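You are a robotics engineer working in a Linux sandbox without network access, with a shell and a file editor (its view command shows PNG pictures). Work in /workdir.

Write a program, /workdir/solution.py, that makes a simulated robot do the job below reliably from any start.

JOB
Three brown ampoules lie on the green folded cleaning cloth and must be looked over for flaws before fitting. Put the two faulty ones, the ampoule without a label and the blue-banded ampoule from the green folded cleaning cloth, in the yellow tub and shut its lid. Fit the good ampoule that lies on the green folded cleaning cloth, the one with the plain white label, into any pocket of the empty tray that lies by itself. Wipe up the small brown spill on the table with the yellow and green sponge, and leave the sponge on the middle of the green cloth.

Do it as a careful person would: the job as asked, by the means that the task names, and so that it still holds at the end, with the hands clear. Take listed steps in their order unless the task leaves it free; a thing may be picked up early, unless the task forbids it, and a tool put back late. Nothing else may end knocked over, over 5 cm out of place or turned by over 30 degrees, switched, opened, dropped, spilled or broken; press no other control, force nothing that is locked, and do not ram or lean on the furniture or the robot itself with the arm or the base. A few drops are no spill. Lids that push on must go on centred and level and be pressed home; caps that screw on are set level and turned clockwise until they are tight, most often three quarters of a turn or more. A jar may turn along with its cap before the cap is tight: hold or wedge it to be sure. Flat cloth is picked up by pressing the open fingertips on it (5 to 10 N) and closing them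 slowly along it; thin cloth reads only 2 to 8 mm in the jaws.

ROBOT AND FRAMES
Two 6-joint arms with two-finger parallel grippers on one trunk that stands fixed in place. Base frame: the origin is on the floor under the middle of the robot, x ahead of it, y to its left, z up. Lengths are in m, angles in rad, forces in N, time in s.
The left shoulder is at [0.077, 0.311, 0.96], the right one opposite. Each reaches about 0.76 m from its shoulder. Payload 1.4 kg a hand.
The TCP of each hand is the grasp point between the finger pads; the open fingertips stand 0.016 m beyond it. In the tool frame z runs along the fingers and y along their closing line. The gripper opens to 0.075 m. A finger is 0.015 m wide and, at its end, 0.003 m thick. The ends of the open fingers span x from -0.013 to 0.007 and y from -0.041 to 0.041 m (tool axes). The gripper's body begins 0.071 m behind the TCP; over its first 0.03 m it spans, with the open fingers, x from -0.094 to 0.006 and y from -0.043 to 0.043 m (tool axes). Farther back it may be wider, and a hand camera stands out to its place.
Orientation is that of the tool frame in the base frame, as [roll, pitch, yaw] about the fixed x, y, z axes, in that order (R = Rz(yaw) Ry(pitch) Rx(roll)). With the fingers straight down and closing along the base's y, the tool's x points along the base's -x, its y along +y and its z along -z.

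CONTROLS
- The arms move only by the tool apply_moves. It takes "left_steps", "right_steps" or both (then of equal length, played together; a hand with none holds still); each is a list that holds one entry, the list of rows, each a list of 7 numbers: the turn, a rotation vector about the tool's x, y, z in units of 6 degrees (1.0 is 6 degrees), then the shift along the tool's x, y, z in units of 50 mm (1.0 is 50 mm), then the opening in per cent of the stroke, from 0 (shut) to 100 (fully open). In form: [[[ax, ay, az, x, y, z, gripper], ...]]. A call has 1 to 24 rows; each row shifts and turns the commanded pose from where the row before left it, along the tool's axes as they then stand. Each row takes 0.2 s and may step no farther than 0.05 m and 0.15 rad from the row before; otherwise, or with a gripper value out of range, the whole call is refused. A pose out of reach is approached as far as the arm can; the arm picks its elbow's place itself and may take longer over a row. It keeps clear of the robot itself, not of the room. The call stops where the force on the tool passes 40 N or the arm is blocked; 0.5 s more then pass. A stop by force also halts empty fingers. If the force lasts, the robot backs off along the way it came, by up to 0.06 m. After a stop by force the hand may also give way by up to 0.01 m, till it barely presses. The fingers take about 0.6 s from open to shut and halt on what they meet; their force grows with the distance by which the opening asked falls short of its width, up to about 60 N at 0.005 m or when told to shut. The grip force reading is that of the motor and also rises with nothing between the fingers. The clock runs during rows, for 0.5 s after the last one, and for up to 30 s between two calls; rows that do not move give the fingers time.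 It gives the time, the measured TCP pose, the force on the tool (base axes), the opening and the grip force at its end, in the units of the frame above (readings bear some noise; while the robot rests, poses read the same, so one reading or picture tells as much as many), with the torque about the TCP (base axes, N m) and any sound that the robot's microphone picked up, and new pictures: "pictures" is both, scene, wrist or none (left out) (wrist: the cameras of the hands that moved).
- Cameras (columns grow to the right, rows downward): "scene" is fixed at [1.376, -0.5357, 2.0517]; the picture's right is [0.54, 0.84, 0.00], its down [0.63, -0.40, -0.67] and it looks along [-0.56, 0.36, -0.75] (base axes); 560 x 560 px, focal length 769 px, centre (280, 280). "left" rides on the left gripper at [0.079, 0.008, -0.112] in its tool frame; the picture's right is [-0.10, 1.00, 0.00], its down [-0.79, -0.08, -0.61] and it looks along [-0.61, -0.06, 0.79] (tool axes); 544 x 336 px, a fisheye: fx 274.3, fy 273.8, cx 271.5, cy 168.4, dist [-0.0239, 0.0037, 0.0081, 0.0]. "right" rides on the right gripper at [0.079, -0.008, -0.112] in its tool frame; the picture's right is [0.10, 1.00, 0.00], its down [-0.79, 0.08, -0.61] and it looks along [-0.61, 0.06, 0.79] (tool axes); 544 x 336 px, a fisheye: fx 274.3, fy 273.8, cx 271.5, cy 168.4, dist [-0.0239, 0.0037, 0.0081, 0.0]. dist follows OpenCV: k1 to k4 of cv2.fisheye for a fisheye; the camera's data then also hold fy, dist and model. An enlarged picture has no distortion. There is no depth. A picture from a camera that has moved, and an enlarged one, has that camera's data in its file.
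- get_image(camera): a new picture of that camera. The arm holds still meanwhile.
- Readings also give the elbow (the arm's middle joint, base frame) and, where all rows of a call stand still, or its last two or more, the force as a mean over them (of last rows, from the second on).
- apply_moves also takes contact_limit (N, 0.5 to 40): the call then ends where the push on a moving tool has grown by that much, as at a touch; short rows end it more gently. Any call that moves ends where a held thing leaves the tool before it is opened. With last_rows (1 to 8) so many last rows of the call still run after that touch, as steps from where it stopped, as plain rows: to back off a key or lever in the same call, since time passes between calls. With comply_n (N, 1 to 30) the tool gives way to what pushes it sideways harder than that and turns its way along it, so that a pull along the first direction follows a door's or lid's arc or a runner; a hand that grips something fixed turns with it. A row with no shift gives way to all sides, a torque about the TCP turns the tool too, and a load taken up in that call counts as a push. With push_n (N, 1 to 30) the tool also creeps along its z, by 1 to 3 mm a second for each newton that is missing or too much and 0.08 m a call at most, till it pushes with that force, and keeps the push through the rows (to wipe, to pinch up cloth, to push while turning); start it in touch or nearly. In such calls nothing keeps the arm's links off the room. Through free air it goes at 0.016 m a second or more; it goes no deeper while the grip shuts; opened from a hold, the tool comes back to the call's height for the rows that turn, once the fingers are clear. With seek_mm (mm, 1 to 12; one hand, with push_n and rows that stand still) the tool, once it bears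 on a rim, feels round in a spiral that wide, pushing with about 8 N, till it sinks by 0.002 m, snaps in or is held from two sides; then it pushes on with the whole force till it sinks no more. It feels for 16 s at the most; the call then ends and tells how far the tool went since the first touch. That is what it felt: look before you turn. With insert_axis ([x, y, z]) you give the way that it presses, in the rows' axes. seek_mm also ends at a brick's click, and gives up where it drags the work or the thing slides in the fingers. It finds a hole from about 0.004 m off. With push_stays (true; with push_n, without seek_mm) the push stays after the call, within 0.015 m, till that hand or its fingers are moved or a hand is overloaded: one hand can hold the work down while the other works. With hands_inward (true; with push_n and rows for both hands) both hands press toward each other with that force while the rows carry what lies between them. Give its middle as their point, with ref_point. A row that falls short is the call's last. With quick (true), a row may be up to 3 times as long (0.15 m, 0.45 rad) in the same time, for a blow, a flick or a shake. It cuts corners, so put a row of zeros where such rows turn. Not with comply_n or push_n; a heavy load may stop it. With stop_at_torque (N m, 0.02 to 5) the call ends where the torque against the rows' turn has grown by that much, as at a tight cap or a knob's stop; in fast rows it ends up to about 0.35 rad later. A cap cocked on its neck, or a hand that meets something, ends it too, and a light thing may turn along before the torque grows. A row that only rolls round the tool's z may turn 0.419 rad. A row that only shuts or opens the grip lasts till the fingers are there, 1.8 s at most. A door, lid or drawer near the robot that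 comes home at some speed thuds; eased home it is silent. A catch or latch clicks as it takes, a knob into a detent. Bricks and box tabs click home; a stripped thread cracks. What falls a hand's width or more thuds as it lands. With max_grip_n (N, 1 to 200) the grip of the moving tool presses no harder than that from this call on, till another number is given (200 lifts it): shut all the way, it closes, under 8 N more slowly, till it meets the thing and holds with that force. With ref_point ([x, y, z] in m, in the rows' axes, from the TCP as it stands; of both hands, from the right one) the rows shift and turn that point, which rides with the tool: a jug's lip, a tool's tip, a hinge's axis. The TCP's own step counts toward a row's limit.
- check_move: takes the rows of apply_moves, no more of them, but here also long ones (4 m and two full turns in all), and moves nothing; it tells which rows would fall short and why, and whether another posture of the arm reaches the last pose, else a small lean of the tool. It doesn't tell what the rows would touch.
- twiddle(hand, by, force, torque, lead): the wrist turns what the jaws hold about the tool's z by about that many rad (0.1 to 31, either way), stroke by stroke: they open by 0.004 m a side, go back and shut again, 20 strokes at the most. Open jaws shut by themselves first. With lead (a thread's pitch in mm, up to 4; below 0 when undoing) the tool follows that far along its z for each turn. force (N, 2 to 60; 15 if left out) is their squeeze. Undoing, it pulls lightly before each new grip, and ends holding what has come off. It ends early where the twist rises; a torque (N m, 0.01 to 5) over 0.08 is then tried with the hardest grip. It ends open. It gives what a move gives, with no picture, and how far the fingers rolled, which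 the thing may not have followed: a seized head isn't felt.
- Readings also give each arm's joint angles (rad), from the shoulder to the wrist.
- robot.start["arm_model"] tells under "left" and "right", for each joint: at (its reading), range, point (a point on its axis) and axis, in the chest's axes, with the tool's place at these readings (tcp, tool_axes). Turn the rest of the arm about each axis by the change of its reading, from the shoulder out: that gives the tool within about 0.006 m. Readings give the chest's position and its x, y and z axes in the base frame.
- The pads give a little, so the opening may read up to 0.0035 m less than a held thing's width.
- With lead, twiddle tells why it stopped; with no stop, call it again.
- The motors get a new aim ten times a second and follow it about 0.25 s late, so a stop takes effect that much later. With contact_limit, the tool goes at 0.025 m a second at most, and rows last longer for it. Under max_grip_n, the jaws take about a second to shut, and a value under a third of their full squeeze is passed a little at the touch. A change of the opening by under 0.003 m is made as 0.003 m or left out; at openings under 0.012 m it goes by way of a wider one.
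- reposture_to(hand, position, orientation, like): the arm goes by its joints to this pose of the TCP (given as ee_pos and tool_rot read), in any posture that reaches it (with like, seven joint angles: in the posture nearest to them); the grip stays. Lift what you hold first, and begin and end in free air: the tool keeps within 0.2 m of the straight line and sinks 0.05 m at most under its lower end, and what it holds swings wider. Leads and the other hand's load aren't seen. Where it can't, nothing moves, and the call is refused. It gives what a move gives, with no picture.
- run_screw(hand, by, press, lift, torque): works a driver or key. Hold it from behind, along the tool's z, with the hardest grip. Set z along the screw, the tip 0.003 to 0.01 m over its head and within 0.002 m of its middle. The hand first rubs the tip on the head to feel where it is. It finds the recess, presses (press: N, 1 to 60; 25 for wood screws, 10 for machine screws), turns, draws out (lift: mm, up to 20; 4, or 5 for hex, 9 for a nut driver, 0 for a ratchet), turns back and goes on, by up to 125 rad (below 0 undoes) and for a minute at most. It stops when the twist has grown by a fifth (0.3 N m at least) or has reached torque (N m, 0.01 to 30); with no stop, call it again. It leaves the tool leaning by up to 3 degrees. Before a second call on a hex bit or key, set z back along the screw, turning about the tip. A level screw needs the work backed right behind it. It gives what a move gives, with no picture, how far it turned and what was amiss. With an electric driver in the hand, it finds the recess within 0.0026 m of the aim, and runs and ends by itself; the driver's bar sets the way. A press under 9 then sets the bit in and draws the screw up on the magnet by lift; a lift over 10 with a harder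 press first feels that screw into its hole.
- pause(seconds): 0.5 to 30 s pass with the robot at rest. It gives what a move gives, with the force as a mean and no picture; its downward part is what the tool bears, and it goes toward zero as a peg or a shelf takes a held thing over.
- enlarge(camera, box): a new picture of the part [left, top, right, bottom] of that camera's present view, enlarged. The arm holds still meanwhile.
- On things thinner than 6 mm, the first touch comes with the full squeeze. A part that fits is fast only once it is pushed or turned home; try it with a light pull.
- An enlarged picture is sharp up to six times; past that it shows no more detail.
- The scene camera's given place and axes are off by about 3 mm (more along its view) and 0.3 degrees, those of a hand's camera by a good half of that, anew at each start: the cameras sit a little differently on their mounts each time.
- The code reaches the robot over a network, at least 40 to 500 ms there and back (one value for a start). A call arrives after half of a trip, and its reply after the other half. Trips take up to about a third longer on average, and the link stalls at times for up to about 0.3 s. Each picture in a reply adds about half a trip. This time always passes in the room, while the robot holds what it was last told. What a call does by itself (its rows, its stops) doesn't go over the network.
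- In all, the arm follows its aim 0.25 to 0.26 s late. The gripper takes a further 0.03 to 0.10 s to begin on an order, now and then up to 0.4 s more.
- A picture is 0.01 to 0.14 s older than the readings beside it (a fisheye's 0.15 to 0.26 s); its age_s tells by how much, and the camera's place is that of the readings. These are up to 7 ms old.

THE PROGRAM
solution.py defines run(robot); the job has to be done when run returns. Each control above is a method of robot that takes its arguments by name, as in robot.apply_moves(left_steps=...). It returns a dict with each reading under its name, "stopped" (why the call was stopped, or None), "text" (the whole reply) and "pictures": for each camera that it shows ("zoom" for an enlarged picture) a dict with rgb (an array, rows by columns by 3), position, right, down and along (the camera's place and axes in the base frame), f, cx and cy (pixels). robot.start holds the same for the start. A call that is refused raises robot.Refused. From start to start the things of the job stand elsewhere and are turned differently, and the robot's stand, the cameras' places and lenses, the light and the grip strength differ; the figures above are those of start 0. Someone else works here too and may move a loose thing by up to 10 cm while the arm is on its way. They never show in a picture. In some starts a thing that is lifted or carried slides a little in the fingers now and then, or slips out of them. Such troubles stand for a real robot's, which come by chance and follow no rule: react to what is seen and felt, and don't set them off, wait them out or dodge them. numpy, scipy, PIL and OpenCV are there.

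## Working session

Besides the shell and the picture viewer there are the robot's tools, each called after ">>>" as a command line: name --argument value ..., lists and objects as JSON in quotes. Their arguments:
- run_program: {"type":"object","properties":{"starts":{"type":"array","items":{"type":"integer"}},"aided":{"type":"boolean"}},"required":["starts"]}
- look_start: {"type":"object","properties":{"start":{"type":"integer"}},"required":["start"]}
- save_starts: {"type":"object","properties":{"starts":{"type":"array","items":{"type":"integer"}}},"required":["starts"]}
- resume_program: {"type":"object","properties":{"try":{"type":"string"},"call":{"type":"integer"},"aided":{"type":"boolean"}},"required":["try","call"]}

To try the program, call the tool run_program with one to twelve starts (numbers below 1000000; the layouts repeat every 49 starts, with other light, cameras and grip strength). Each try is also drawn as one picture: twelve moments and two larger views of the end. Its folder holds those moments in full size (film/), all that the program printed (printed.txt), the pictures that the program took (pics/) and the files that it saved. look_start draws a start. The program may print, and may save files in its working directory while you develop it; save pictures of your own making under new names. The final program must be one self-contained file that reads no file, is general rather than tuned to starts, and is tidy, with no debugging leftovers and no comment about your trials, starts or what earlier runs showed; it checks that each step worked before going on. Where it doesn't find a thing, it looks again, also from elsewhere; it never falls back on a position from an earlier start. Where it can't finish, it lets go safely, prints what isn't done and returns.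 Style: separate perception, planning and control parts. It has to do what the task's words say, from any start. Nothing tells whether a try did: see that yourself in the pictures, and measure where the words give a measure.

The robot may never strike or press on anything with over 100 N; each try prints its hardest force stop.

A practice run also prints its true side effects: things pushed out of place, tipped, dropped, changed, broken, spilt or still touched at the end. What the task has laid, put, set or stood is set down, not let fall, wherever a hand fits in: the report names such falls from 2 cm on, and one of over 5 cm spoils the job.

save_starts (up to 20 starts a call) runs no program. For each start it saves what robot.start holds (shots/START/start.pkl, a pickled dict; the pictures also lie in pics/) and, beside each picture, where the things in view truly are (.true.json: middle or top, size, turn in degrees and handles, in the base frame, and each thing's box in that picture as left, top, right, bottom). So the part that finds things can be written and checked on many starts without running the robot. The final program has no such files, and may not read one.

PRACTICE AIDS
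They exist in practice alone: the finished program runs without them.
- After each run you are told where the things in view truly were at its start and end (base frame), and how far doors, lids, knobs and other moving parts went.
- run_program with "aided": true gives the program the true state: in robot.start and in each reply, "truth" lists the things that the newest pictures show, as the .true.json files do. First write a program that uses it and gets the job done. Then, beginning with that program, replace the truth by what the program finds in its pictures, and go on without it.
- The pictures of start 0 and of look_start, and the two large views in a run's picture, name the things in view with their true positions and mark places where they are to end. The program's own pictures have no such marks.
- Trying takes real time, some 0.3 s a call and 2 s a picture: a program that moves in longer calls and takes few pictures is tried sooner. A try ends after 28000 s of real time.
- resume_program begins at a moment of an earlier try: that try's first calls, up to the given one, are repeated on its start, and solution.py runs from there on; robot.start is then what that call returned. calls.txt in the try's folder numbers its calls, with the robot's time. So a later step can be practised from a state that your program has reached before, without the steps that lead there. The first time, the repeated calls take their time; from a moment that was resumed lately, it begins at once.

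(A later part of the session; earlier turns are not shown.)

>>> run_program --starts '[93,166,55,98,91]' --aided true

```text
start 93: the program ran to its end; ended at 340 s after 210 calls; force stops 0; side effects: none; picture: runs/022_start93/film.png
truly, at the start (base frame, m): unlabelled ampoule middle [0.496, 0.22, 0.745], turned -90.0 degrees; blue-banded ampoule middle [0.496, 0.17, 0.745], turned -90.0 degrees; reject tub lid middle [0.586, 0.034, 0.856], turned to 120.2 degrees (shut 0.0, open 125.0); ampoule middle [0.496, 0.115, 0.745], turned -90.0 degrees; empty ampoule tray top [0.44, -0.03, 0.721], turned -90.0 degrees; sponge middle [0.688, -0.294, 0.736]; folded cleaning cloth middle [0.49, 0.17, 0.73], turned -90.0 degrees; empty ampoule tray middle [0.44, -0.03, 0.723], turned -90.0 degrees; yellow reject tub middle [0.583, -0.037, 0.767], turned -3.0 degrees; long carton flap middle [0.646, 0.628, 0.874], turned to 128.0 degrees (shut 0.0, open 170.0)
truly, at the end (base frame, m): yellow reject tub top [0.584, -0.037, 0.723], turned -3.0 degrees; reject tub lid middle [0.583, -0.04, 0.817], turned to -0.0 degrees (shut 0.0, open 125.0); ampoule middle [0.44, -0.038, 0.726], turned -91.0 degrees; empty ampoule tray top [0.441, -0.031, 0.721], turned -90.0 degrees; sponge middle [0.501, 0.162, 0.756]; folded cleaning cloth middle [0.491, 0.17, 0.73], turned -90.0 degrees; long carton flap middle [0.646, 0.628, 0.874], turned to 128.0 degrees (shut 0.0, open 170.0)
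truly, parts that move: reject tub lid turns from 0 (shut) to 125 (open) degrees: 120.2 at the start, -0 to 120.2 on the way, -0 at the end; long carton flap turns from 0 (shut) to 170 (open) degrees: 128 at the start, 128 to 128 on the way, 128 at the end; carton side panel turns from 86 (shut) to 0 (open) degrees: 86 at the start, 86 to 86 on the way, 86 at the end; carton front panel turns from 86 (shut) to 0 (open) degrees: 86 at the start, 1.2 to 86 on the way, 1.2 at the end; carton end flap turns from 0 (shut) to 92 (open) degrees: 90 at the start, 90 to 90 on the way, 90 at the end; carton end flap turns from 0 (shut) to 92 (open) degrees: 90 at the start, 90 to 90 on the way, 90 at the end; carton side panel turns from 86 (shut) to 0 (open) degrees: 86 at the start, 86 to 86 on the way, 86 at the end; carton side panel turns from 86 (shut) to 0 (open) degrees: 86 at the start, 1.2 to 86 on the way, 1.2 at the end
done: find the things
done: put the ampoule without a label in the tub
done: put the blue-banded ampoule in the tub
done: shut the tub's lid
done: fit the good ampoule into the tray
done: wipe up the spill
done: leave the sponge on the middle of the cloth
done: clear the hands

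start 166: the program ran to its end; ended at 450 s after 284 calls; force stops 0; side effects: none; picture: runs/022_start166/film.png
truly, at the start (base frame, m): unlabelled ampoule middle [0.496, 0.27, 0.745], turned -90.0 degrees; yellow reject tub top [0.674, -0.088, 0.723], turned 28.0 degrees; blue-banded ampoule middle [0.496, 0.22, 0.745], turned -90.0 degrees; reject tub lid middle [0.641, -0.026, 0.856], turned to 120.2 degrees (shut 0.0, open 125.0); ampoule middle [0.496, 0.165, 0.745], turned -90.0 degrees; empty ampoule tray top [0.44, 0.02, 0.721], turned -90.0 degrees; sponge middle [0.567, -0.266, 0.736]; folded cleaning cloth middle [0.49, 0.22, 0.73], turned -90.0 degrees; empty ampoule tray middle [0.44, 0.02, 0.723], turned -90.0 degrees
truly, at the end (base frame, m): yellow reject tub top [0.674, -0.089, 0.723], turned 28.0 degrees; reject tub lid middle [0.676, -0.092, 0.817], turned to -0.0 degrees (shut 0.0, open 125.0); ampoule middle [0.439, 0.014, 0.726], turned -90.0 degrees; empty ampoule tray top [0.44, 0.02, 0.721], turned -90.0 degrees; sponge middle [0.489, 0.227, 0.756]; folded cleaning cloth middle [0.491, 0.218, 0.73], turned -90.0 degrees
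truly, parts that move: reject tub lid turns from 0 (shut) to 125 (open) degrees: 120.2 at the start, -0 to 120.2 on the way, -0 at the end; carton side panel turns from 86 (shut) to 0 (open) degrees: 1.2 at the start, 1.2 to 86 on the way, 1.2 at the end; carton front panel turns from 86 (shut) to 0 (open) degrees: 1.2 at the start, 1.2 to 86 on the way, 1.2 at the end; carton end flap turns from 0 (shut) to 92 (open) degrees: 0 at the start, 0 to 90 on the way, 90 at the end; carton end flap turns from 0 (shut) to 92 (open) degrees: 90 at the start, 90 to 90 on the way, 90 at the end; carton end flap turns from 0 (shut) to 92 (open) degrees: 90 at the start, 90 to 90 on the way, 90 at the end; carton side panel turns from 86 (shut) to 0 (open) degrees: 86 at the start, 86 to 86 on the way, 86 at the end; carton end flap turns from 0 (shut) to 92 (open) degrees: 0 at the start, 0 to 0 on the way, 0 at the end
done: find the things
done: put the ampoule without a label in the tub
done: put the blue-banded ampoule in the tub
done: shut the tub's lid
done: fit the good ampoule into the tray
done: wipe up the spill
done: leave the sponge on the middle of the cloth
done: clear the hands

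start 55: the program ran to its end; ended at 399 s after 230 calls; force stops 0; side effects: none; picture: runs/022_start55/film.png
truly, at the start (base frame, m): unlabelled ampoule middle [0.446, 0.22, 0.745], turned -90.0 degrees; yellow reject tub top [0.61, -0.072, 0.723], turned 37.0 degrees; blue-banded ampoule middle [0.446, 0.17, 0.745], turned -90.0 degrees; reject tub lid middle [0.568, -0.016, 0.856], turned to 120.2 degrees (shut 0.0, open 125.0); ampoule middle [0.446, 0.115, 0.745], turned -90.0 degrees; empty ampoule tray top [0.39, -0.03, 0.721], turned -90.0 degrees; sponge middle [0.512, -0.287, 0.736]; folded cleaning cloth middle [0.44, 0.17, 0.73], turned -90.0 degrees; empty ampoule tray middle [0.39, -0.03, 0.723], turned -90.0 degrees; long carton flap middle [0.596, 0.628, 0.874], turned to 128.0 degrees (shut 0.0, open 170.0); yellow reject tub middle [0.61, -0.073, 0.767], turned 37.0 degrees; short carton flap middle [0.464, 0.791, 0.824], turned to 3.9 degrees (shut 0.0, open 170.0)
truly, at the end (base frame, m): yellow reject tub top [0.61, -0.072, 0.723], turned 37.0 degrees; reject tub lid middle [0.612, -0.075, 0.817], turned to -0.0 degrees (shut 0.0, open 125.0); ampoule middle [0.397, -0.052, 0.726], turned -92.0 degrees; empty ampoule tray top [0.396, -0.045, 0.721], turned -91.0 degrees; sponge middle [0.446, 0.18, 0.756]; folded cleaning cloth middle [0.445, 0.175, 0.73], turned -91.0 degrees; long carton flap middle [0.596, 0.628, 0.874], turned to 128.0 degrees (shut 0.0, open 170.0); carton side panel middle [0.605, -0.432, 0.73], turned to 1.2 degrees (shut 86.0, open 0.0)
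truly, parts that move: reject tub lid turns from 0 (shut) to 125 (open) degrees: 120.2 at the start, -0 to 120.2 on the way, -0 at the end; long carton flap turns from 0 (shut) to 170 (open) degrees: 128 at the start, 128 to 128 on the way, 128 at the end; short carton flap turns from 0 (shut) to 170 (open) degrees: 3.9 at the start, 3.9 to 3.9 on the way, 3.9 at the end; carton side panel turns from 86 (shut) to 0 (open) degrees: 1.2 at the start, 1.2 to 86 on the way, 1.2 at the end; carton front panel turns from 86 (shut) to 0 (open) degrees: 86 at the start, 1.2 to 86 on the way, 1.2 at the end; carton end flap turns from 0 (shut) to 92 (open) degrees: 90 at the start, 90 to 90 on the way, 90 at the end; carton end flap turns from 0 (shut) to 92 (open) degrees: 90 at the start, 90 to 90 on the way, 90 at the end; carton end flap turns from 0 (shut) to 92 (open) degrees: 90 at the start, 0 to 90 on the way, 0 at the end
done: find the things
done: put the ampoule without a label in the tub
done: put the blue-banded ampoule in the tub
done: shut the tub's lid
done: fit the good ampoule into the tray
done: wipe up the spill
done: leave the sponge on the middle of the cloth
done: clear the hands

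start 98: the program ran to its end; ended at 320 s after 216 calls; force stops 0; side effects: none; picture: runs/022_start98/film.png
truly, at the start (base frame, m): unlabelled ampoule middle [0.496, 0.22, 0.745], turned -90.0 degrees; yellow reject tub top [0.569, -0.073, 0.723], turned -173.0 degrees; blue-banded ampoule middle [0.496, 0.17, 0.745], turned -90.0 degrees; reject tub lid middle [0.578, -0.143, 0.856], turned to 120.2 degrees (shut 0.0, open 125.0); ampoule middle [0.496, 0.115, 0.745], turned -90.0 degrees; empty ampoule tray top [0.44, -0.03, 0.721], turned -90.0 degrees; sponge middle [0.578, -0.192, 0.736]; folded cleaning cloth middle [0.49, 0.17, 0.73], turned -90.0 degrees; empty ampoule tray middle [0.44, -0.03, 0.723], turned -90.0 degrees; yellow reject tub middle [0.569, -0.072, 0.767], turned -173.0 degrees; long carton flap middle [0.646, 0.628, 0.874], turned to 128.0 degrees (shut 0.0, open 170.0)
truly, at the end (base frame, m): reject tub lid middle [0.569, -0.069, 0.817], turned to -0.0 degrees (shut 0.0, open 125.0); ampoule middle [0.437, -0.034, 0.726], turned 89.0 degrees; empty ampoule tray top [0.438, -0.027, 0.721], turned -91.0 degrees; sponge middle [0.501, 0.167, 0.756]; folded cleaning cloth middle [0.491, 0.169, 0.73], turned -90.0 degrees; long carton flap middle [0.646, 0.628, 0.874], turned to 128.0 degrees (shut 0.0, open 170.0)
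truly, parts that move: reject tub lid turns from 0 (shut) to 125 (open) degrees: 120.2 at the start, -0 to 120.2 on the way, -0 at the end; long carton flap turns from 0 (shut) to 170 (open) degrees: 128 at the start, 128 to 128 on the way, 128 at the end; carton side panel turns from 86 (shut) to 0 (open) degrees: 1.2 at the start, 1.2 to 86 on the way, 1.2 at the end; carton front panel turns from 86 (shut) to 0 (open) degrees: 1.2 at the start, 1.2 to 86 on the way, 1.2 at the end; carton side panel turns from 86 (shut) to 0 (open) degrees: 86 at the start, 86 to 86 on the way, 86 at the end; carton end flap turns from 0 (shut) to 92 (open) degrees: 90 at the start, 90 to 90 on the way, 90 at the end; carton end flap turns from 0 (shut) to 92 (open) degrees: 90 at the start, 90 to 90 on the way, 90 at the end; carton side panel turns from 86 (shut) to 0 (open) degrees: 86 at the start, 86 to 86 on the way, 86 at the end
done: find the things
done: put the ampoule without a label in the tub
done: put the blue-banded ampoule in the tub
done: shut the tub's lid
done: fit the good ampoule into the tray
done: wipe up the spill
done: leave the sponge on the middle of the cloth
done: clear the hands

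start 91: the program ran to its end; ended at 436 s after 259 calls; force stops 0; side effects: none; picture: runs/022_start91/film.png
truly, at the start (base frame, m): unlabelled ampoule middle [0.496, 0.17, 0.745], turned -90.0 degrees; yellow reject tub top [0.664, -0.129, 0.723], turned 31.0 degrees; blue-banded ampoule middle [0.496, 0.12, 0.745], turned -90.0 degrees; reject tub lid middle [0.628, -0.069, 0.856], turned to 120.2 degrees (shut 0.0, open 125.0); ampoule middle [0.496, 0.065, 0.745], turned -90.0 degrees; empty ampoule tray top [0.44, -0.08, 0.721], turned -90.0 degrees; sponge middle [0.601, -0.282, 0.736]; folded cleaning cloth middle [0.49, 0.12, 0.73], turned -90.0 degrees; empty ampoule tray middle [0.44, -0.08, 0.723], turned -90.0 degrees; long carton flap middle [0.646, 0.578, 0.874], turned to 128.0 degrees (shut 0.0, open 170.0); short carton flap middle [0.514, 0.741, 0.824], turned to 3.9 degrees (shut 0.0, open 170.0); yellow reject tub middle [0.664, -0.13, 0.767], turned 31.0 degrees
truly, at the end (base frame, m): yellow reject tub top [0.665, -0.131, 0.723], turned 31.0 degrees; reject tub lid middle [0.667, -0.134, 0.817], turned to -0.0 degrees (shut 0.0, open 125.0); ampoule middle [0.439, -0.086, 0.726], turned -90.0 degrees; empty ampoule tray top [0.44, -0.079, 0.721], turned -90.0 degrees; sponge middle [0.493, 0.123, 0.756]; folded cleaning cloth middle [0.494, 0.122, 0.73], turned -91.0 degrees; long carton flap middle [0.646, 0.578, 0.874], turned to 128.0 degrees (shut 0.0, open 170.0)
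truly, parts that move: reject tub lid turns from 0 (shut) to 125 (open) degrees: 120.2 at the start, -0 to 120.2 on the way, -0 at the end; long carton flap turns from 0 (shut) to 170 (open) degrees: 128 at the start, 128 to 128 on the way, 128 at the end; short carton flap turns from 0 (shut) to 170 (open) degrees: 3.9 at the start, 3.9 to 3.9 on the way, 3.9 at the end; carton side panel turns from 86 (shut) to 0 (open) degrees: 86 at the start, 1.2 to 86 on the way, 1.2 at the end; carton front panel turns from 86 (shut) to 0 (open) degrees: 86 at the start, 1.2 to 86 on the way, 1.2 at the end; carton end flap turns from 0 (shut) to 92 (open) degrees: 90 at the start, 90 to 90 on the way, 90 at the end; carton side panel turns from 86 (shut) to 0 (open) degrees: 86 at the start, 86 to 86 on the way, 86 at the end; carton end flap turns from 0 (shut) to 92 (open) degrees: 0 at the start, 0 to 0 on the way, 0 at the end
done: find the things
done: put the ampoule without a label in the tub
done: put the blue-banded ampoule in the tub
done: shut the tub's lid
done: fit the good ampoule into the tray
done: wipe up the spill
done: leave the sponge on the middle of the cloth
done: clear the hands
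```

```bash
cd /workdir && wc -l src/*.py && cat src/a_head.py src/g_job.py
```

```text
    8 src/a_head.py
  134 src/b1_geometry.py
   95 src/b2_shapes.py
  122 src/c_camera.py
  271 src/d_finding.py
  140 src/d_world.py
  352 src/e_planning.py
  155 src/f_control.py
  519 src/g_job.py
 1796 total
"""Ampoule inspection job for a two-armed robot."""
from dataclasses import dataclass, replace

import cv2
import numpy as np
from scipy import ndimage, optimize
from scipy.spatial.transform import Rotation



# =============================================================================
# The job: getting about, finding, picking and laying
# =============================================================================

GRIP_FORCE = {"ampoule": 15, "sponge": 9, None: 15}
PARKING = {"left": [0.26, 0.47, 0.99], "right": [0.26, -0.47, 0.99]}
SURVEY_POINTS = [("right", [0.47, -0.24]), ("left", [0.45, 0.1]), ("right", [0.45, -0.05]), ("right", [0.58, -0.36]),
                 ("left", [0.58, 0.0]), ("left", [0.45, 0.28])]


class Worker:
    """The skills that the steps of the job share."""

    def __init__(self, robot):
        self.link, self.world = Link(robot), World()
        self.arms = {hand: Arm(self.link, hand) for hand in HANDS}
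        self.things = self.world.things

    def other(self, arm):
        return next(other for other in self.arms.values() if other is not arm)

    def planner(self, arm):
        return Planner(arm.hand, arm.slant, self.things)

    def best_arm(self, plan_with):
        """The arm with the cheapest plan, and that plan."""
        return min(((arm, plan_with(self.planner(arm))) for arm in self.arms.values()), key=lambda pair: pair[1].cost)

    def nearest_arm(self, point):
        return min(self.arms.values(), key=lambda arm: np.linalg.norm(point - SHOULDER_AXIS[arm.hand]))

    def go(self, arm, goal):
        distance, angle = gap_between(arm.pose, goal)
        if distance > 0.003 or angle > 0.03:
            path = self.planner(arm).route(arm.pose, goal, arm.hull, 0.02 if arm.load else 0.03)
            if path is None or not arm.follow(path) and gap_between(arm.pose, goal)[0] > 0.015:
                raise Trouble(f"the {arm.hand} arm found no clear way")

    def park(self, arm):
        goal = tool_pose(PARKING[arm.hand], tool_rotation(bearing(arm.hand, PARKING[arm.hand]), 0.0))
        if gap_between(arm.pose, goal)[0] > 0.05:
            self.go(arm, goal)

    def travel(self, arm, goal):
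        """Go to a pose by a clear way, with the other arm out of the work area."""
        self.park(self.other(arm))
        self.go(arm, goal)

    def view(self, arm, point, distance, target=None, yaw=None):
        """Bring a hand's camera to bear on a point. Returns whether it could."""
        bulky = bool(arm.load) and arm.load[1] == "sponge"
        plan = plan_view(self.planner(arm), point, distance, arm.hull, target, yaw, bulky)
        if plan:
            self.travel(arm, plan.poses[0])
        return bool(plan)

    def glance(self, arm, target=None, lid_moved=False):
        """Look from where the hand is. Returns whether the target was seen."""
        shot = arm.look()
        seen = self.world.observe(shot, target, lid_moved)
        arm.slant = shot.slant
        return target in seen

    def survey(self, names):
        """Search the whole work area, with the fixed camera and then with the hands. Returns what is missing."""
        missing = self.world.survey(self.link.scene(), names)
        for hand, place in SURVEY_POINTS:
            arm = self.arms[hand]
            if missing and self.view(arm, np.append(place, TABLE_Z), 0.4):
                missing = self.world.survey(arm.look(), missing)
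        return missing

    def inspect(self, arm, name, lid_moved=False):
        """Look at a thing from close by; if it is not there, from other sides and then everywhere."""
        height, distance = {"tub": (0.09, 0.3), "cloth": (0.02, 0.3), "sponge": (0.04, 0.27)}.get(name, (0.0, 0.25))
        for attempt, (scale, swing) in enumerate(((1, 0), (1.25, 0.7), (1.25, -0.7), (1, 0), (1.25, 0.7))):
            if name not in self.things or attempt == 3:
                if self.survey([name]):
                    break
            elif attempt:
                self.world.notice_moves(self.link.scene())
            point = self.things[name].position + height * UP
            if self.view(arm, point, scale * distance, name, bearing(arm.hand, point) + swing):
                if self.glance(arm, name, lid_moved):
                    return
        raise Trouble(f"the {name} was not found")

    def spot(self, arm, label, near, reach):
        """Look from where the hand is for the ampoules around a place. Returns whether this one was seen."""
        shot = arm.look(near, reach + 0.03)
        seen = self.world.observe_ampoules(shot, near, reach, label)
        arm.slant = shot.slant
        return seen

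    def find_ampoule(self, label):
        """Look an ampoule over where it should be, then from other sides and farther round."""
        last = self.things.pop(label, self.things["cloth"]).position
        around = [last + [0.1 * x, 0.1 * y, 0] for x, y in ((0, -1), (0, 1), (-0.8, 0), (1, 0))]
        farther = sorted(lattice(span(0.3, 0.62, 0.16), span(-0.4, 0.35, 0.15), [0]),
                         key=lambda place: np.linalg.norm((place - last)[:2]))
        looks = [(last, 0.23, 0), (last, 0.32, 0.7), (None, 0.26, 0), (last, 0.32, -0.7),
                 *((place, 0.3, 0) for place in around + farther)]
        for point, distance, swing in looks:
            if point is None:
                self.inspect(self.nearest_arm(self.things["cloth"].position), "cloth")
                point = self.things["cloth"].position
            arm, point = self.nearest_arm(point), np.append(point[:2], TABLE_Z + CLOTH_HEIGHT)
            if self.view(arm, point, distance, yaw=bearing(arm.hand, point) + swing):
                self.glance(arm)
                if self.spot(arm, label, point, 0.42 * distance):
                    return True
        return False

    def locate(self, name):
        if name in NAMES:
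            self.inspect(self.nearest_arm(self.things.get(name, self.things["tub"]).position), name)
        elif not self.find_ampoule(name):
            raise Trouble("the ampoule was not found")

    def sight_from_hover(self, arm, name):
        """Look at the thing below the open hand. Returns whether it is there."""
        thing = self.things[name]
        if thing.kind == "sponge":
            return self.glance(arm, name)
        if thing.ground != "cloth":
            self.glance(arm)
        return self.spot(arm, name, thing.position, 0.04)

    def pick(self, arm, name, purpose):
        """Hover over a thing, look at it again, feel for the ground beside it, grip it and lift it."""
        kind = self.things[name].kind
        self.park(self.other(arm))
        arm.grip(JAWS[kind])
        for looks in range(4):
            plan = plan_grasp(self.planner(arm), name, purpose)
            if not plan:
                raise Trouble(f"no grasp on the {kind} is within reach")
            distance, angle = gap_between(arm.pose, plan.poses[0])
            if looks and distance < 0.02 and angle < 0.25:
                break
            self.travel(arm, plan.poses[0])
            if not self.sight_from_hover(arm, name):
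                raise Trouble(f"the {kind} is no longer where it was")
        else:
            raise Trouble(f"the {kind} keeps moving")
        grasp = plan.poses[-1]
        if kind == "ampoule":
            arm.move(shifted(grasp, 0.02 * UP))
            arm.settle(shifted(grasp, 0.012 * UP), 0.002)
            arm.lower(shifted(grasp, 0.012 * UP), 0.033)
        else:
            arm.settle(shifted(grasp, 0.036 * UP), 0.002)
            arm.move(shifted(grasp, 0.004 * UP), 0.008)
            arm.lower(shifted(grasp, 0.004 * UP), 0.03)
            arm.move(shifted(arm.pose, (0.006 - 0.02 * abs(grasp[2, 1])) * UP), 0.003)
        arm.grip(0.0, GRIP_FORCE[kind])
        if not arm.holds_well(kind):
            arm.grip(JAWS[kind])
            arm.move(plan.poses[0])
            raise Trouble(f"the grip missed the {kind}")
        arm.load = (name, kind, plan.held)
        del self.things[name]
        arm.move(shifted(grasp, 0.025 * UP), 0.008)

    def lay(self, arm, plan):
        """Set the load down until it bears, let go and draw back."""
        name, kind, held = arm.load
        self.travel(arm, plan.poses[0])
        arm.settle(shifted(plan.poses[-1], 0.01 * UP), 0.003)
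        arm.lower(shifted(plan.poses[-1], 0.01 * UP), 0.033)
        self.leave(arm, arm.pose @ held)
        arm.release(JAWS[kind])
        arm.move(shifted(arm.pose, HOVER * UP), 0.01)

    def leave(self, arm, pose):
        """Note where the load has been left or has fallen."""
        name, kind, _ = arm.load
        on_cloth = self.world.covers("cloth", pose[:3, 3])
        height = TABLE_Z + CLOTH_HEIGHT * on_cloth + AMPOULE_RADIUS * (kind == "ampoule")
        self.things[name] = Thing(kind, np.append(pose[:2, 3], height), np.arctan2(pose[1, 0], pose[0, 0]),
                                  ground="cloth" if on_cloth else "table")

    def lay_aside(self, arm):
        """Lay the load on a bare place that suits both arms, pointing away from the other one."""
        _, kind, held = arm.load
        shots = [self.link.scene()]
        if self.view(arm, self.things["tray"].position, 0.33):
            shots.append(arm.look())
        places = self.world.free_places(shots, 0.062 if kind == "sponge" else 0.036)
        if not len(places):
            raise Trouble(f"there is no free place for the {kind}")
        reaches = [np.linalg.norm((places - SHOULDER_AXIS[each.hand])[:, :2], axis=1) for each in (arm, self.other(arm))]
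        from_tub = np.linalg.norm(places - self.things["tub"].position, axis=1)
        costs = 30 * np.maximum(np.maximum(reaches[0] - 0.03, reaches[1]), 0.46) + 30 * np.maximum(0.16 - from_tub, 0)
        handiest = np.column_stack([places, costs])[np.argsort(costs)[:100]]
        plan = plan_laying(self.planner(arm), kind, held, handiest, bearing(self.other(arm).hand, handiest[0, :3]))
        if not plan:
            raise Trouble(f"no free place for the {kind} is within reach")
        self.lay(arm, plan)

    def drag_sponge(self):
        """Press the fingertips on a sponge that lies too far out for a grasp, and draw it closer."""
        arm, plan = self.best_arm(plan_drag)
        if not plan:
            raise Trouble("the sponge is out of reach")
        above, on, _, end = plan.poses
        arm.grip(DRAG_JAWS)
        self.travel(arm, above)
        arm.settle(shifted(on, 0.012 * UP), 0.003)
        arm.lower(shifted(on, 0.012 * UP), 0.03)
        end = shifted(end, ((tip_of(arm.pose) - tip_of(on))[2] - 0.004) * UP)
        arm.move(end, 0.008)
        arm.move(shifted(end, HOVER * UP), 0.01)
        self.things["sponge"] = replace(self.things["sponge"], position=np.append(tip_of(end)[:2], TABLE_Z))

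    def fetch(self, name, purpose, prepare=lambda arm: None):
        """Take a thing in the hand that suits `purpose`, by way of a handier place if no easy grasp does.

        `prepare(arm)` is called while that hand is still empty.
        """
        holder = next((arm for arm in self.arms.values() if arm.load), None)
        if holder:
            held_name, kind, held = holder.load
            if held_name == name and holder.holds_well(kind) and np.isfinite(purpose(self.planner(holder), held)):
                return holder
            self.lay_aside(holder)
        for tilt in (EASY_TILT, MOST_TILT, MOST_TILT):
            self.locate(name)
            arm, plan = self.best_arm(lambda planner: plan_grasp(planner, name, purpose, tilt))
            if plan:
                prepare(arm)
                self.pick(arm, name, purpose)
                return arm
            arm, plan = self.best_arm(lambda planner: plan_grasp(planner, name, any_purpose, tilt))
            if plan:
                self.pick(arm, name, any_purpose)
                self.lay_aside(arm)
            elif name == "sponge":
                self.drag_sponge()
        raise Trouble("no arm can take it there")

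    def recover(self):
        """After trouble: note what has fallen and draw the hands back from whatever they are near."""
        self.link.call("pause", seconds=1.5)
        for arm in self.arms.values():
            if arm.load and not arm.holds_anything():
                self.leave(arm, arm.pose @ arm.load[2])
                arm.load = None
            if self.planner(arm).clearance(arm.pose, arm.hull) < 0.015:
                ways = np.array([shifted(arm.pose, 0.03 * way) for way in (UP, unit(UP - arm.pose[:3, 2]), -arm.pose[:3, 2])])
                arm.move(ways[np.argmax(self.planner(arm).clearance(ways, arm.hull))], 0.01)


# =============================================================================
# The job: its steps
# =============================================================================

class Job(Worker):
    ATTEMPTS = 5

    def __init__(self, robot):
        super().__init__(robot)
        self.tub_seen_by = None

    def take_stock(self):
        """Find the things, and let each hand learn its slant from a look at the tray."""
        missing = self.world.survey(self.link.scene(), NAMES)
        for arm in self.arms.values():
            self.park(arm)
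        missing = missing and self.survey(missing)
        if {"cloth", "tub", "tray"} & set(missing):
            raise Trouble("not found: " + ", ".join(missing))
        for hand in ("right", "left"):
            self.inspect(self.arms[hand], "tray")

    def inspect_tub(self, arm, lid_moved=False):
        self.inspect(arm, "tub", lid_moved)
        self.tub_seen_by = arm

    def tub_is_below(self, arm):
        """From over the tub: whether it stands where it was seen. Its place is trued up to this posture."""
        shot, tub = arm.look(), self.things["tub"]
        (fitted,), (quality,), slant = refine(shot, [tub])
        if quality < 0.4 or np.linalg.norm(fitted.position - tub.position) > 0.025:
            return False
        self.things["tub"], arm.slant = replace(fitted, lid=tub.lid), slant
        return True

    def discard(self, label):
        """Lower a faulty ampoule into the tub as far as the hand fits, and let it go."""
        if label in self.things and self.world.covers("tub", self.things[label].position, 0.03):
            if not self.find_ampoule(label):            # it slipped over the tub and lies nowhere around it
                return
        arm = self.fetch(label, lambda planner, held: plan_tub_release(planner, held).cost,
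                         lambda arm: arm is self.tub_seen_by or self.inspect_tub(arm))
        for looks in range(4):
            before, plan = self.things["tub"], plan_tub_release(self.planner(arm), arm.load[2])
            if not plan:
                raise Trouble("the tub is out of reach")
            self.travel(arm, plan.poses[0])
            if self.tub_is_below(arm):
                break
            self.inspect_tub(arm)
            if looks and np.linalg.norm(self.things["tub"].position - before.position) < 0.01:
                self.travel(arm, plan.poses[0])
                break
        else:
            raise Trouble("the tub keeps moving")
        poses = self.things["tub"].pose @ np.linalg.inv(before.pose) @ plan.poses
        arm.settle(poses[0], 0.003)
        try:
            arm.move(poses[-1], 0.008)
        except Slipped:
            if not self.world.covers("tub", (arm.pose @ arm.load[2])[:3, 3]):
                raise
        arm.release(TUB_JAWS)
        self.link.call("pause", seconds=0.5)
        arm.move(poses[0], 0.012)

    def shut_lid(self):
        """Lead the lid over with the shut fingertips, then press it down until its catch takes."""
        def next_goal():
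            return np.radians(60) if self.things["tub"].lid > np.radians(80) else 0.0

        clicked, presses = False, 0
        for _ in range(7):
            if not clicked:
                arm, _ = self.best_arm(lambda planner: plan_lid_push(planner, next_goal()))
            self.inspect_tub(arm, lid_moved=True)
            tub, goal = self.things["tub"], next_goal()
            if clicked and tub.lid < 0.45 or presses >= 3 and tub.lid < 0.1:
                self.things["tub"] = replace(tub, lid=0.0)
                return
            plan = plan_lid_push(self.planner(arm), goal)
            clicked = bool(plan) and self.push_lid(arm, plan, goal, 0.009 + 0.003 * min(presses, 2))
            presses += bool(plan) and goal == 0
        raise Trouble("the lid did not shut")

    def push_lid(self, arm, plan, goal, lag):
        """Carry out one push; a shut lid is pressed until the tool trails by `lag`. Returns whether it clicked."""
        arm.grip(0.0, GRIP_FORCE[None])
        self.travel(arm, plan.poses[0])
        arm.settle(plan.poses[0], 0.004)
        arm.move(plan.poses[1], 0.012)
        self.things["tub"] = replace(self.things["tub"], lid=goal)
        self.link.sounds = ""
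        if goal > 0:
            arm.follow(plan.poses[2:])
            outward = (self.things["tub"].pose @ lid_frame(goal))[:3, 2]
            arm.move(shifted(arm.pose, 0.015 * outward))
            arm.move(shifted(arm.pose, -0.02 * arm.pose[:3, 2]))
            return False
        above = shifted(plan.poses[-1], 0.012 * UP)
        arm.follow([*(pose for pose in plan.poses[2:] if pose[2, 3] > above[2, 3]), above])
        if "click" not in self.link.sounds:
            arm.lower(above, 0.027 + lag, lag, until=lambda: "click" in self.link.sounds)
        arm.move(shifted(arm.pose, 0.035 * UP))
        return "click" in self.link.sounds

    def sight_tray(self, arm):
        """Look closely at the tray below the hand."""
        shot = arm.look(self.things["tray"].position, 0.12)
        found = self.world.sight(shot, {"tray": self.things["tray"]}, 0.03)
        if not found:
            raise Trouble("the tray is no longer where it was")
        self.things["tray"], arm.slant = found["tray"], shot.slant

    def sight_heel(self, arm):
        """Look at the tray and the held ampoule. Returns the ampoule's lowest point in the tray's axes."""
        name, kind, held = arm.load
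        self.sight_tray(arm)
        fitted, quality = fit_held(arm.look((arm.pose @ held)[:3, 3], 0.032, masked=False), held)
        if quality > 0.5:
            arm.load = (name, kind, fitted)
        return heel_of(np.linalg.inv(self.things["tray"].pose) @ arm.pose @ arm.load[2])

    def lead_into_pocket(self, arm, pocket, slope):
        """Line the ampoule's foot up by eye and dip it into a pocket, close to its end. Returns the pocket."""
        entry = -0.0213

        def goal(height):
            return seat_pose(self.things["tray"], [entry, pocket, height], slope) @ np.linalg.inv(arm.load[2])

        for look in range(20):
            along, across, height = self.sight_heel(arm)
            if height < 0.009:
                pocket = POCKETS[np.argmin(np.abs(POCKETS - across))]
            ahead, aside, slack = along - entry, abs(across - pocket), 1 + 0.03 * look
            if height < 0.0052 and aside < 0.002 and ahead < 0.0018 * slack:
                return pocket
            square = gap_between(arm.pose, goal(height))[1] < 0.05
            if square and aside < 0.0016 * slack and abs(ahead) < 0.0018 * slack and height < 0.014:
                arm.move(goal(0.003), 0.003)
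                continue
            if height < 0.007:
                arm.move(shifted(arm.pose, 0.007 * UP), 0.004)
            arm.settle(goal(0.011 if height < 0.02 else 0.013), 0.001)
        raise Trouble("the ampoule's foot did not find a pocket")

    def fit_good_ampoule(self):
        """Put the ampoule into a pocket foot first, let the rest of it sink in, and see that it lies flat."""
        arm = self.fetch("plain", lambda planner, held: choose_pocket(planner, held)[-1],
                         lambda arm: self.inspect(arm, "tray"))
        pocket, slope, _ = choose_pocket(self.planner(arm), arm.load[2])
        self.travel(arm, seat_pose(self.things["tray"], [-0.021, pocket, 0.028], slope) @ np.linalg.inv(arm.load[2]))
        before = self.things["tray"].position
        if not self.glance(arm, "tray") or np.linalg.norm(self.things["tray"].position - before) > 0.03:
            self.inspect(arm, "tray")
            raise Trouble("the tray is no longer where it was")
        pocket, tray = self.lead_into_pocket(arm, pocket, slope), self.things["tray"]
        self.things["plain"] = Thing("ampoule", carry(tray.pose, [0, pocket, SEATED_HEIGHT]), tray.yaw, ground="plastic")
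        arm.release(0.02)
        for rise in (0.035, 0.025):
            arm.move(shifted(arm.pose, rise * UP), 0.007)
            self.sight_tray(arm)
            tray = self.things["tray"]
            if lies_seated(arm.look(carry(tray.pose, [0, pocket, SEATED_HEIGHT]), 0.04), tray, pocket):
                return
        raise Trouble("the ampoule does not lie flat in its pocket")

    def sponge_cost(self, planner, held):
        wipe = plan_wipe(planner, held).cost if "spill" in self.things else 0.0
        return wipe + min(self.plan_sponge_rest(planner, held).cost, 15.0)

    def plan_sponge_rest(self, planner, held):
        return plan_laying(planner, "sponge", held, [[*self.things["cloth"].position + CLOTH_HEIGHT * UP, 0.0]])

    def wipe(self):
        """Rub the sponge to and fro over the spill until none of it is seen."""
        if "spill" not in self.things:
            self.locate("spill")
        if not any(arm.load for arm in self.arms.values()):
            self.locate("cloth")                        # later the sponge is in the camera's way
        arm = self.fetch("sponge", self.sponge_cost, lambda arm: self.inspect(arm, "spill"))
        for _ in range(4):
            plan = plan_wipe(self.planner(arm), arm.load[2])
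            if not plan:
                raise Trouble("the spill is out of reach")
            if not arm.holds_well("sponge"):
                raise Trouble("the sponge has turned in the fingers")
            above, on = plan.poses[:2]
            self.travel(arm, above)
            arm.settle(shifted(on, 0.012 * UP), 0.003)
            if not arm.lower(shifted(on, 0.012 * UP), 0.036):
                raise Trouble("the sponge did not meet the table")
            corners = shifted(plan.poses[1:], ((tip_of(arm.pose) - tip_of(on))[2] - 0.004) * UP)
            arm.follow(np.concatenate([line_between(a, b, 0.01) for a, b in zip(corners, corners[1:])]))
            arm.move(above, 0.01)
            if self.spill_is_gone(arm):
                del self.things["spill"]
                return
        raise Trouble("some of the spill is left")

    def spill_is_gone(self, arm):
        spill = self.things["spill"]
        for swing in (0.0, 0.8, -0.8):
            if self.view(arm, spill.position, 0.24, yaw=bearing(arm.hand, spill.position) + swing):
                area, middle, in_view = spill_left(arm.look(spill.position, 0.12), spill)
                if area > 2e-5:
                    self.things["spill"] = replace(spill, position=middle)
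                    return False
                if in_view:
                    return True
        return False

    def rest_sponge(self):
        """Lay the sponge on the middle of the cloth and see that it lies there."""
        arm = self.fetch("sponge", lambda planner, held: self.plan_sponge_rest(planner, held).cost)
        self.world.notice_moves(self.link.scene())
        plan = self.plan_sponge_rest(self.planner(arm), arm.load[2])
        if not plan:
            raise Trouble("the cloth is out of reach")
        self.lay(arm, plan)
        self.locate("sponge")
        if np.linalg.norm((self.things["sponge"].position - self.things["cloth"].position)[:2]) > 0.02:
            raise Trouble("the sponge lies off the middle of the cloth")

    def attempt(self, step):
        """Carry out a step, starting it again after trouble. Returns the last trouble if it never works."""
        trouble = None
        for _ in range(self.ATTEMPTS):
            try:
                if trouble:
                    self.recover()
                step()
                return None
            except (Trouble, LookupError, ValueError, cv2.error) as error:
                trouble = error
                print("  trouble:", trouble)
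        return trouble

    def clear_hands(self):
        for arm in self.arms.values():
            if arm.load:
                self.lay_aside(arm)
        for arm in self.arms.values():
            self.park(arm)

    def run(self):
        steps = [("find the things", self.take_stock, ()),
                 ("put the ampoule without a label in the tub", lambda: self.discard("bare"), (0,)),
                 ("put the blue-banded ampoule in the tub", lambda: self.discard("blue"), (0,)),
                 ("shut the tub's lid", self.shut_lid, (1, 2)),
                 ("fit the good ampoule into the tray", self.fit_good_ampoule, (0,)),
                 ("wipe up the spill", self.wipe, (0,)),
                 ("leave the sponge on the middle of the cloth", self.rest_sponge, (0,)),
                 ("clear the hands", self.clear_hands, ())]
        done = set()
        for number, (words, step, needs) in enumerate(steps):
            trouble = self.attempt(step) if done.issuperset(needs) else "an earlier step is not done"
            print(f"NOT DONE: {words} ({trouble})" if trouble else f"done: {words}")
            if not trouble:
                done.add(number)


def run(robot):
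    Job(robot).run()
```

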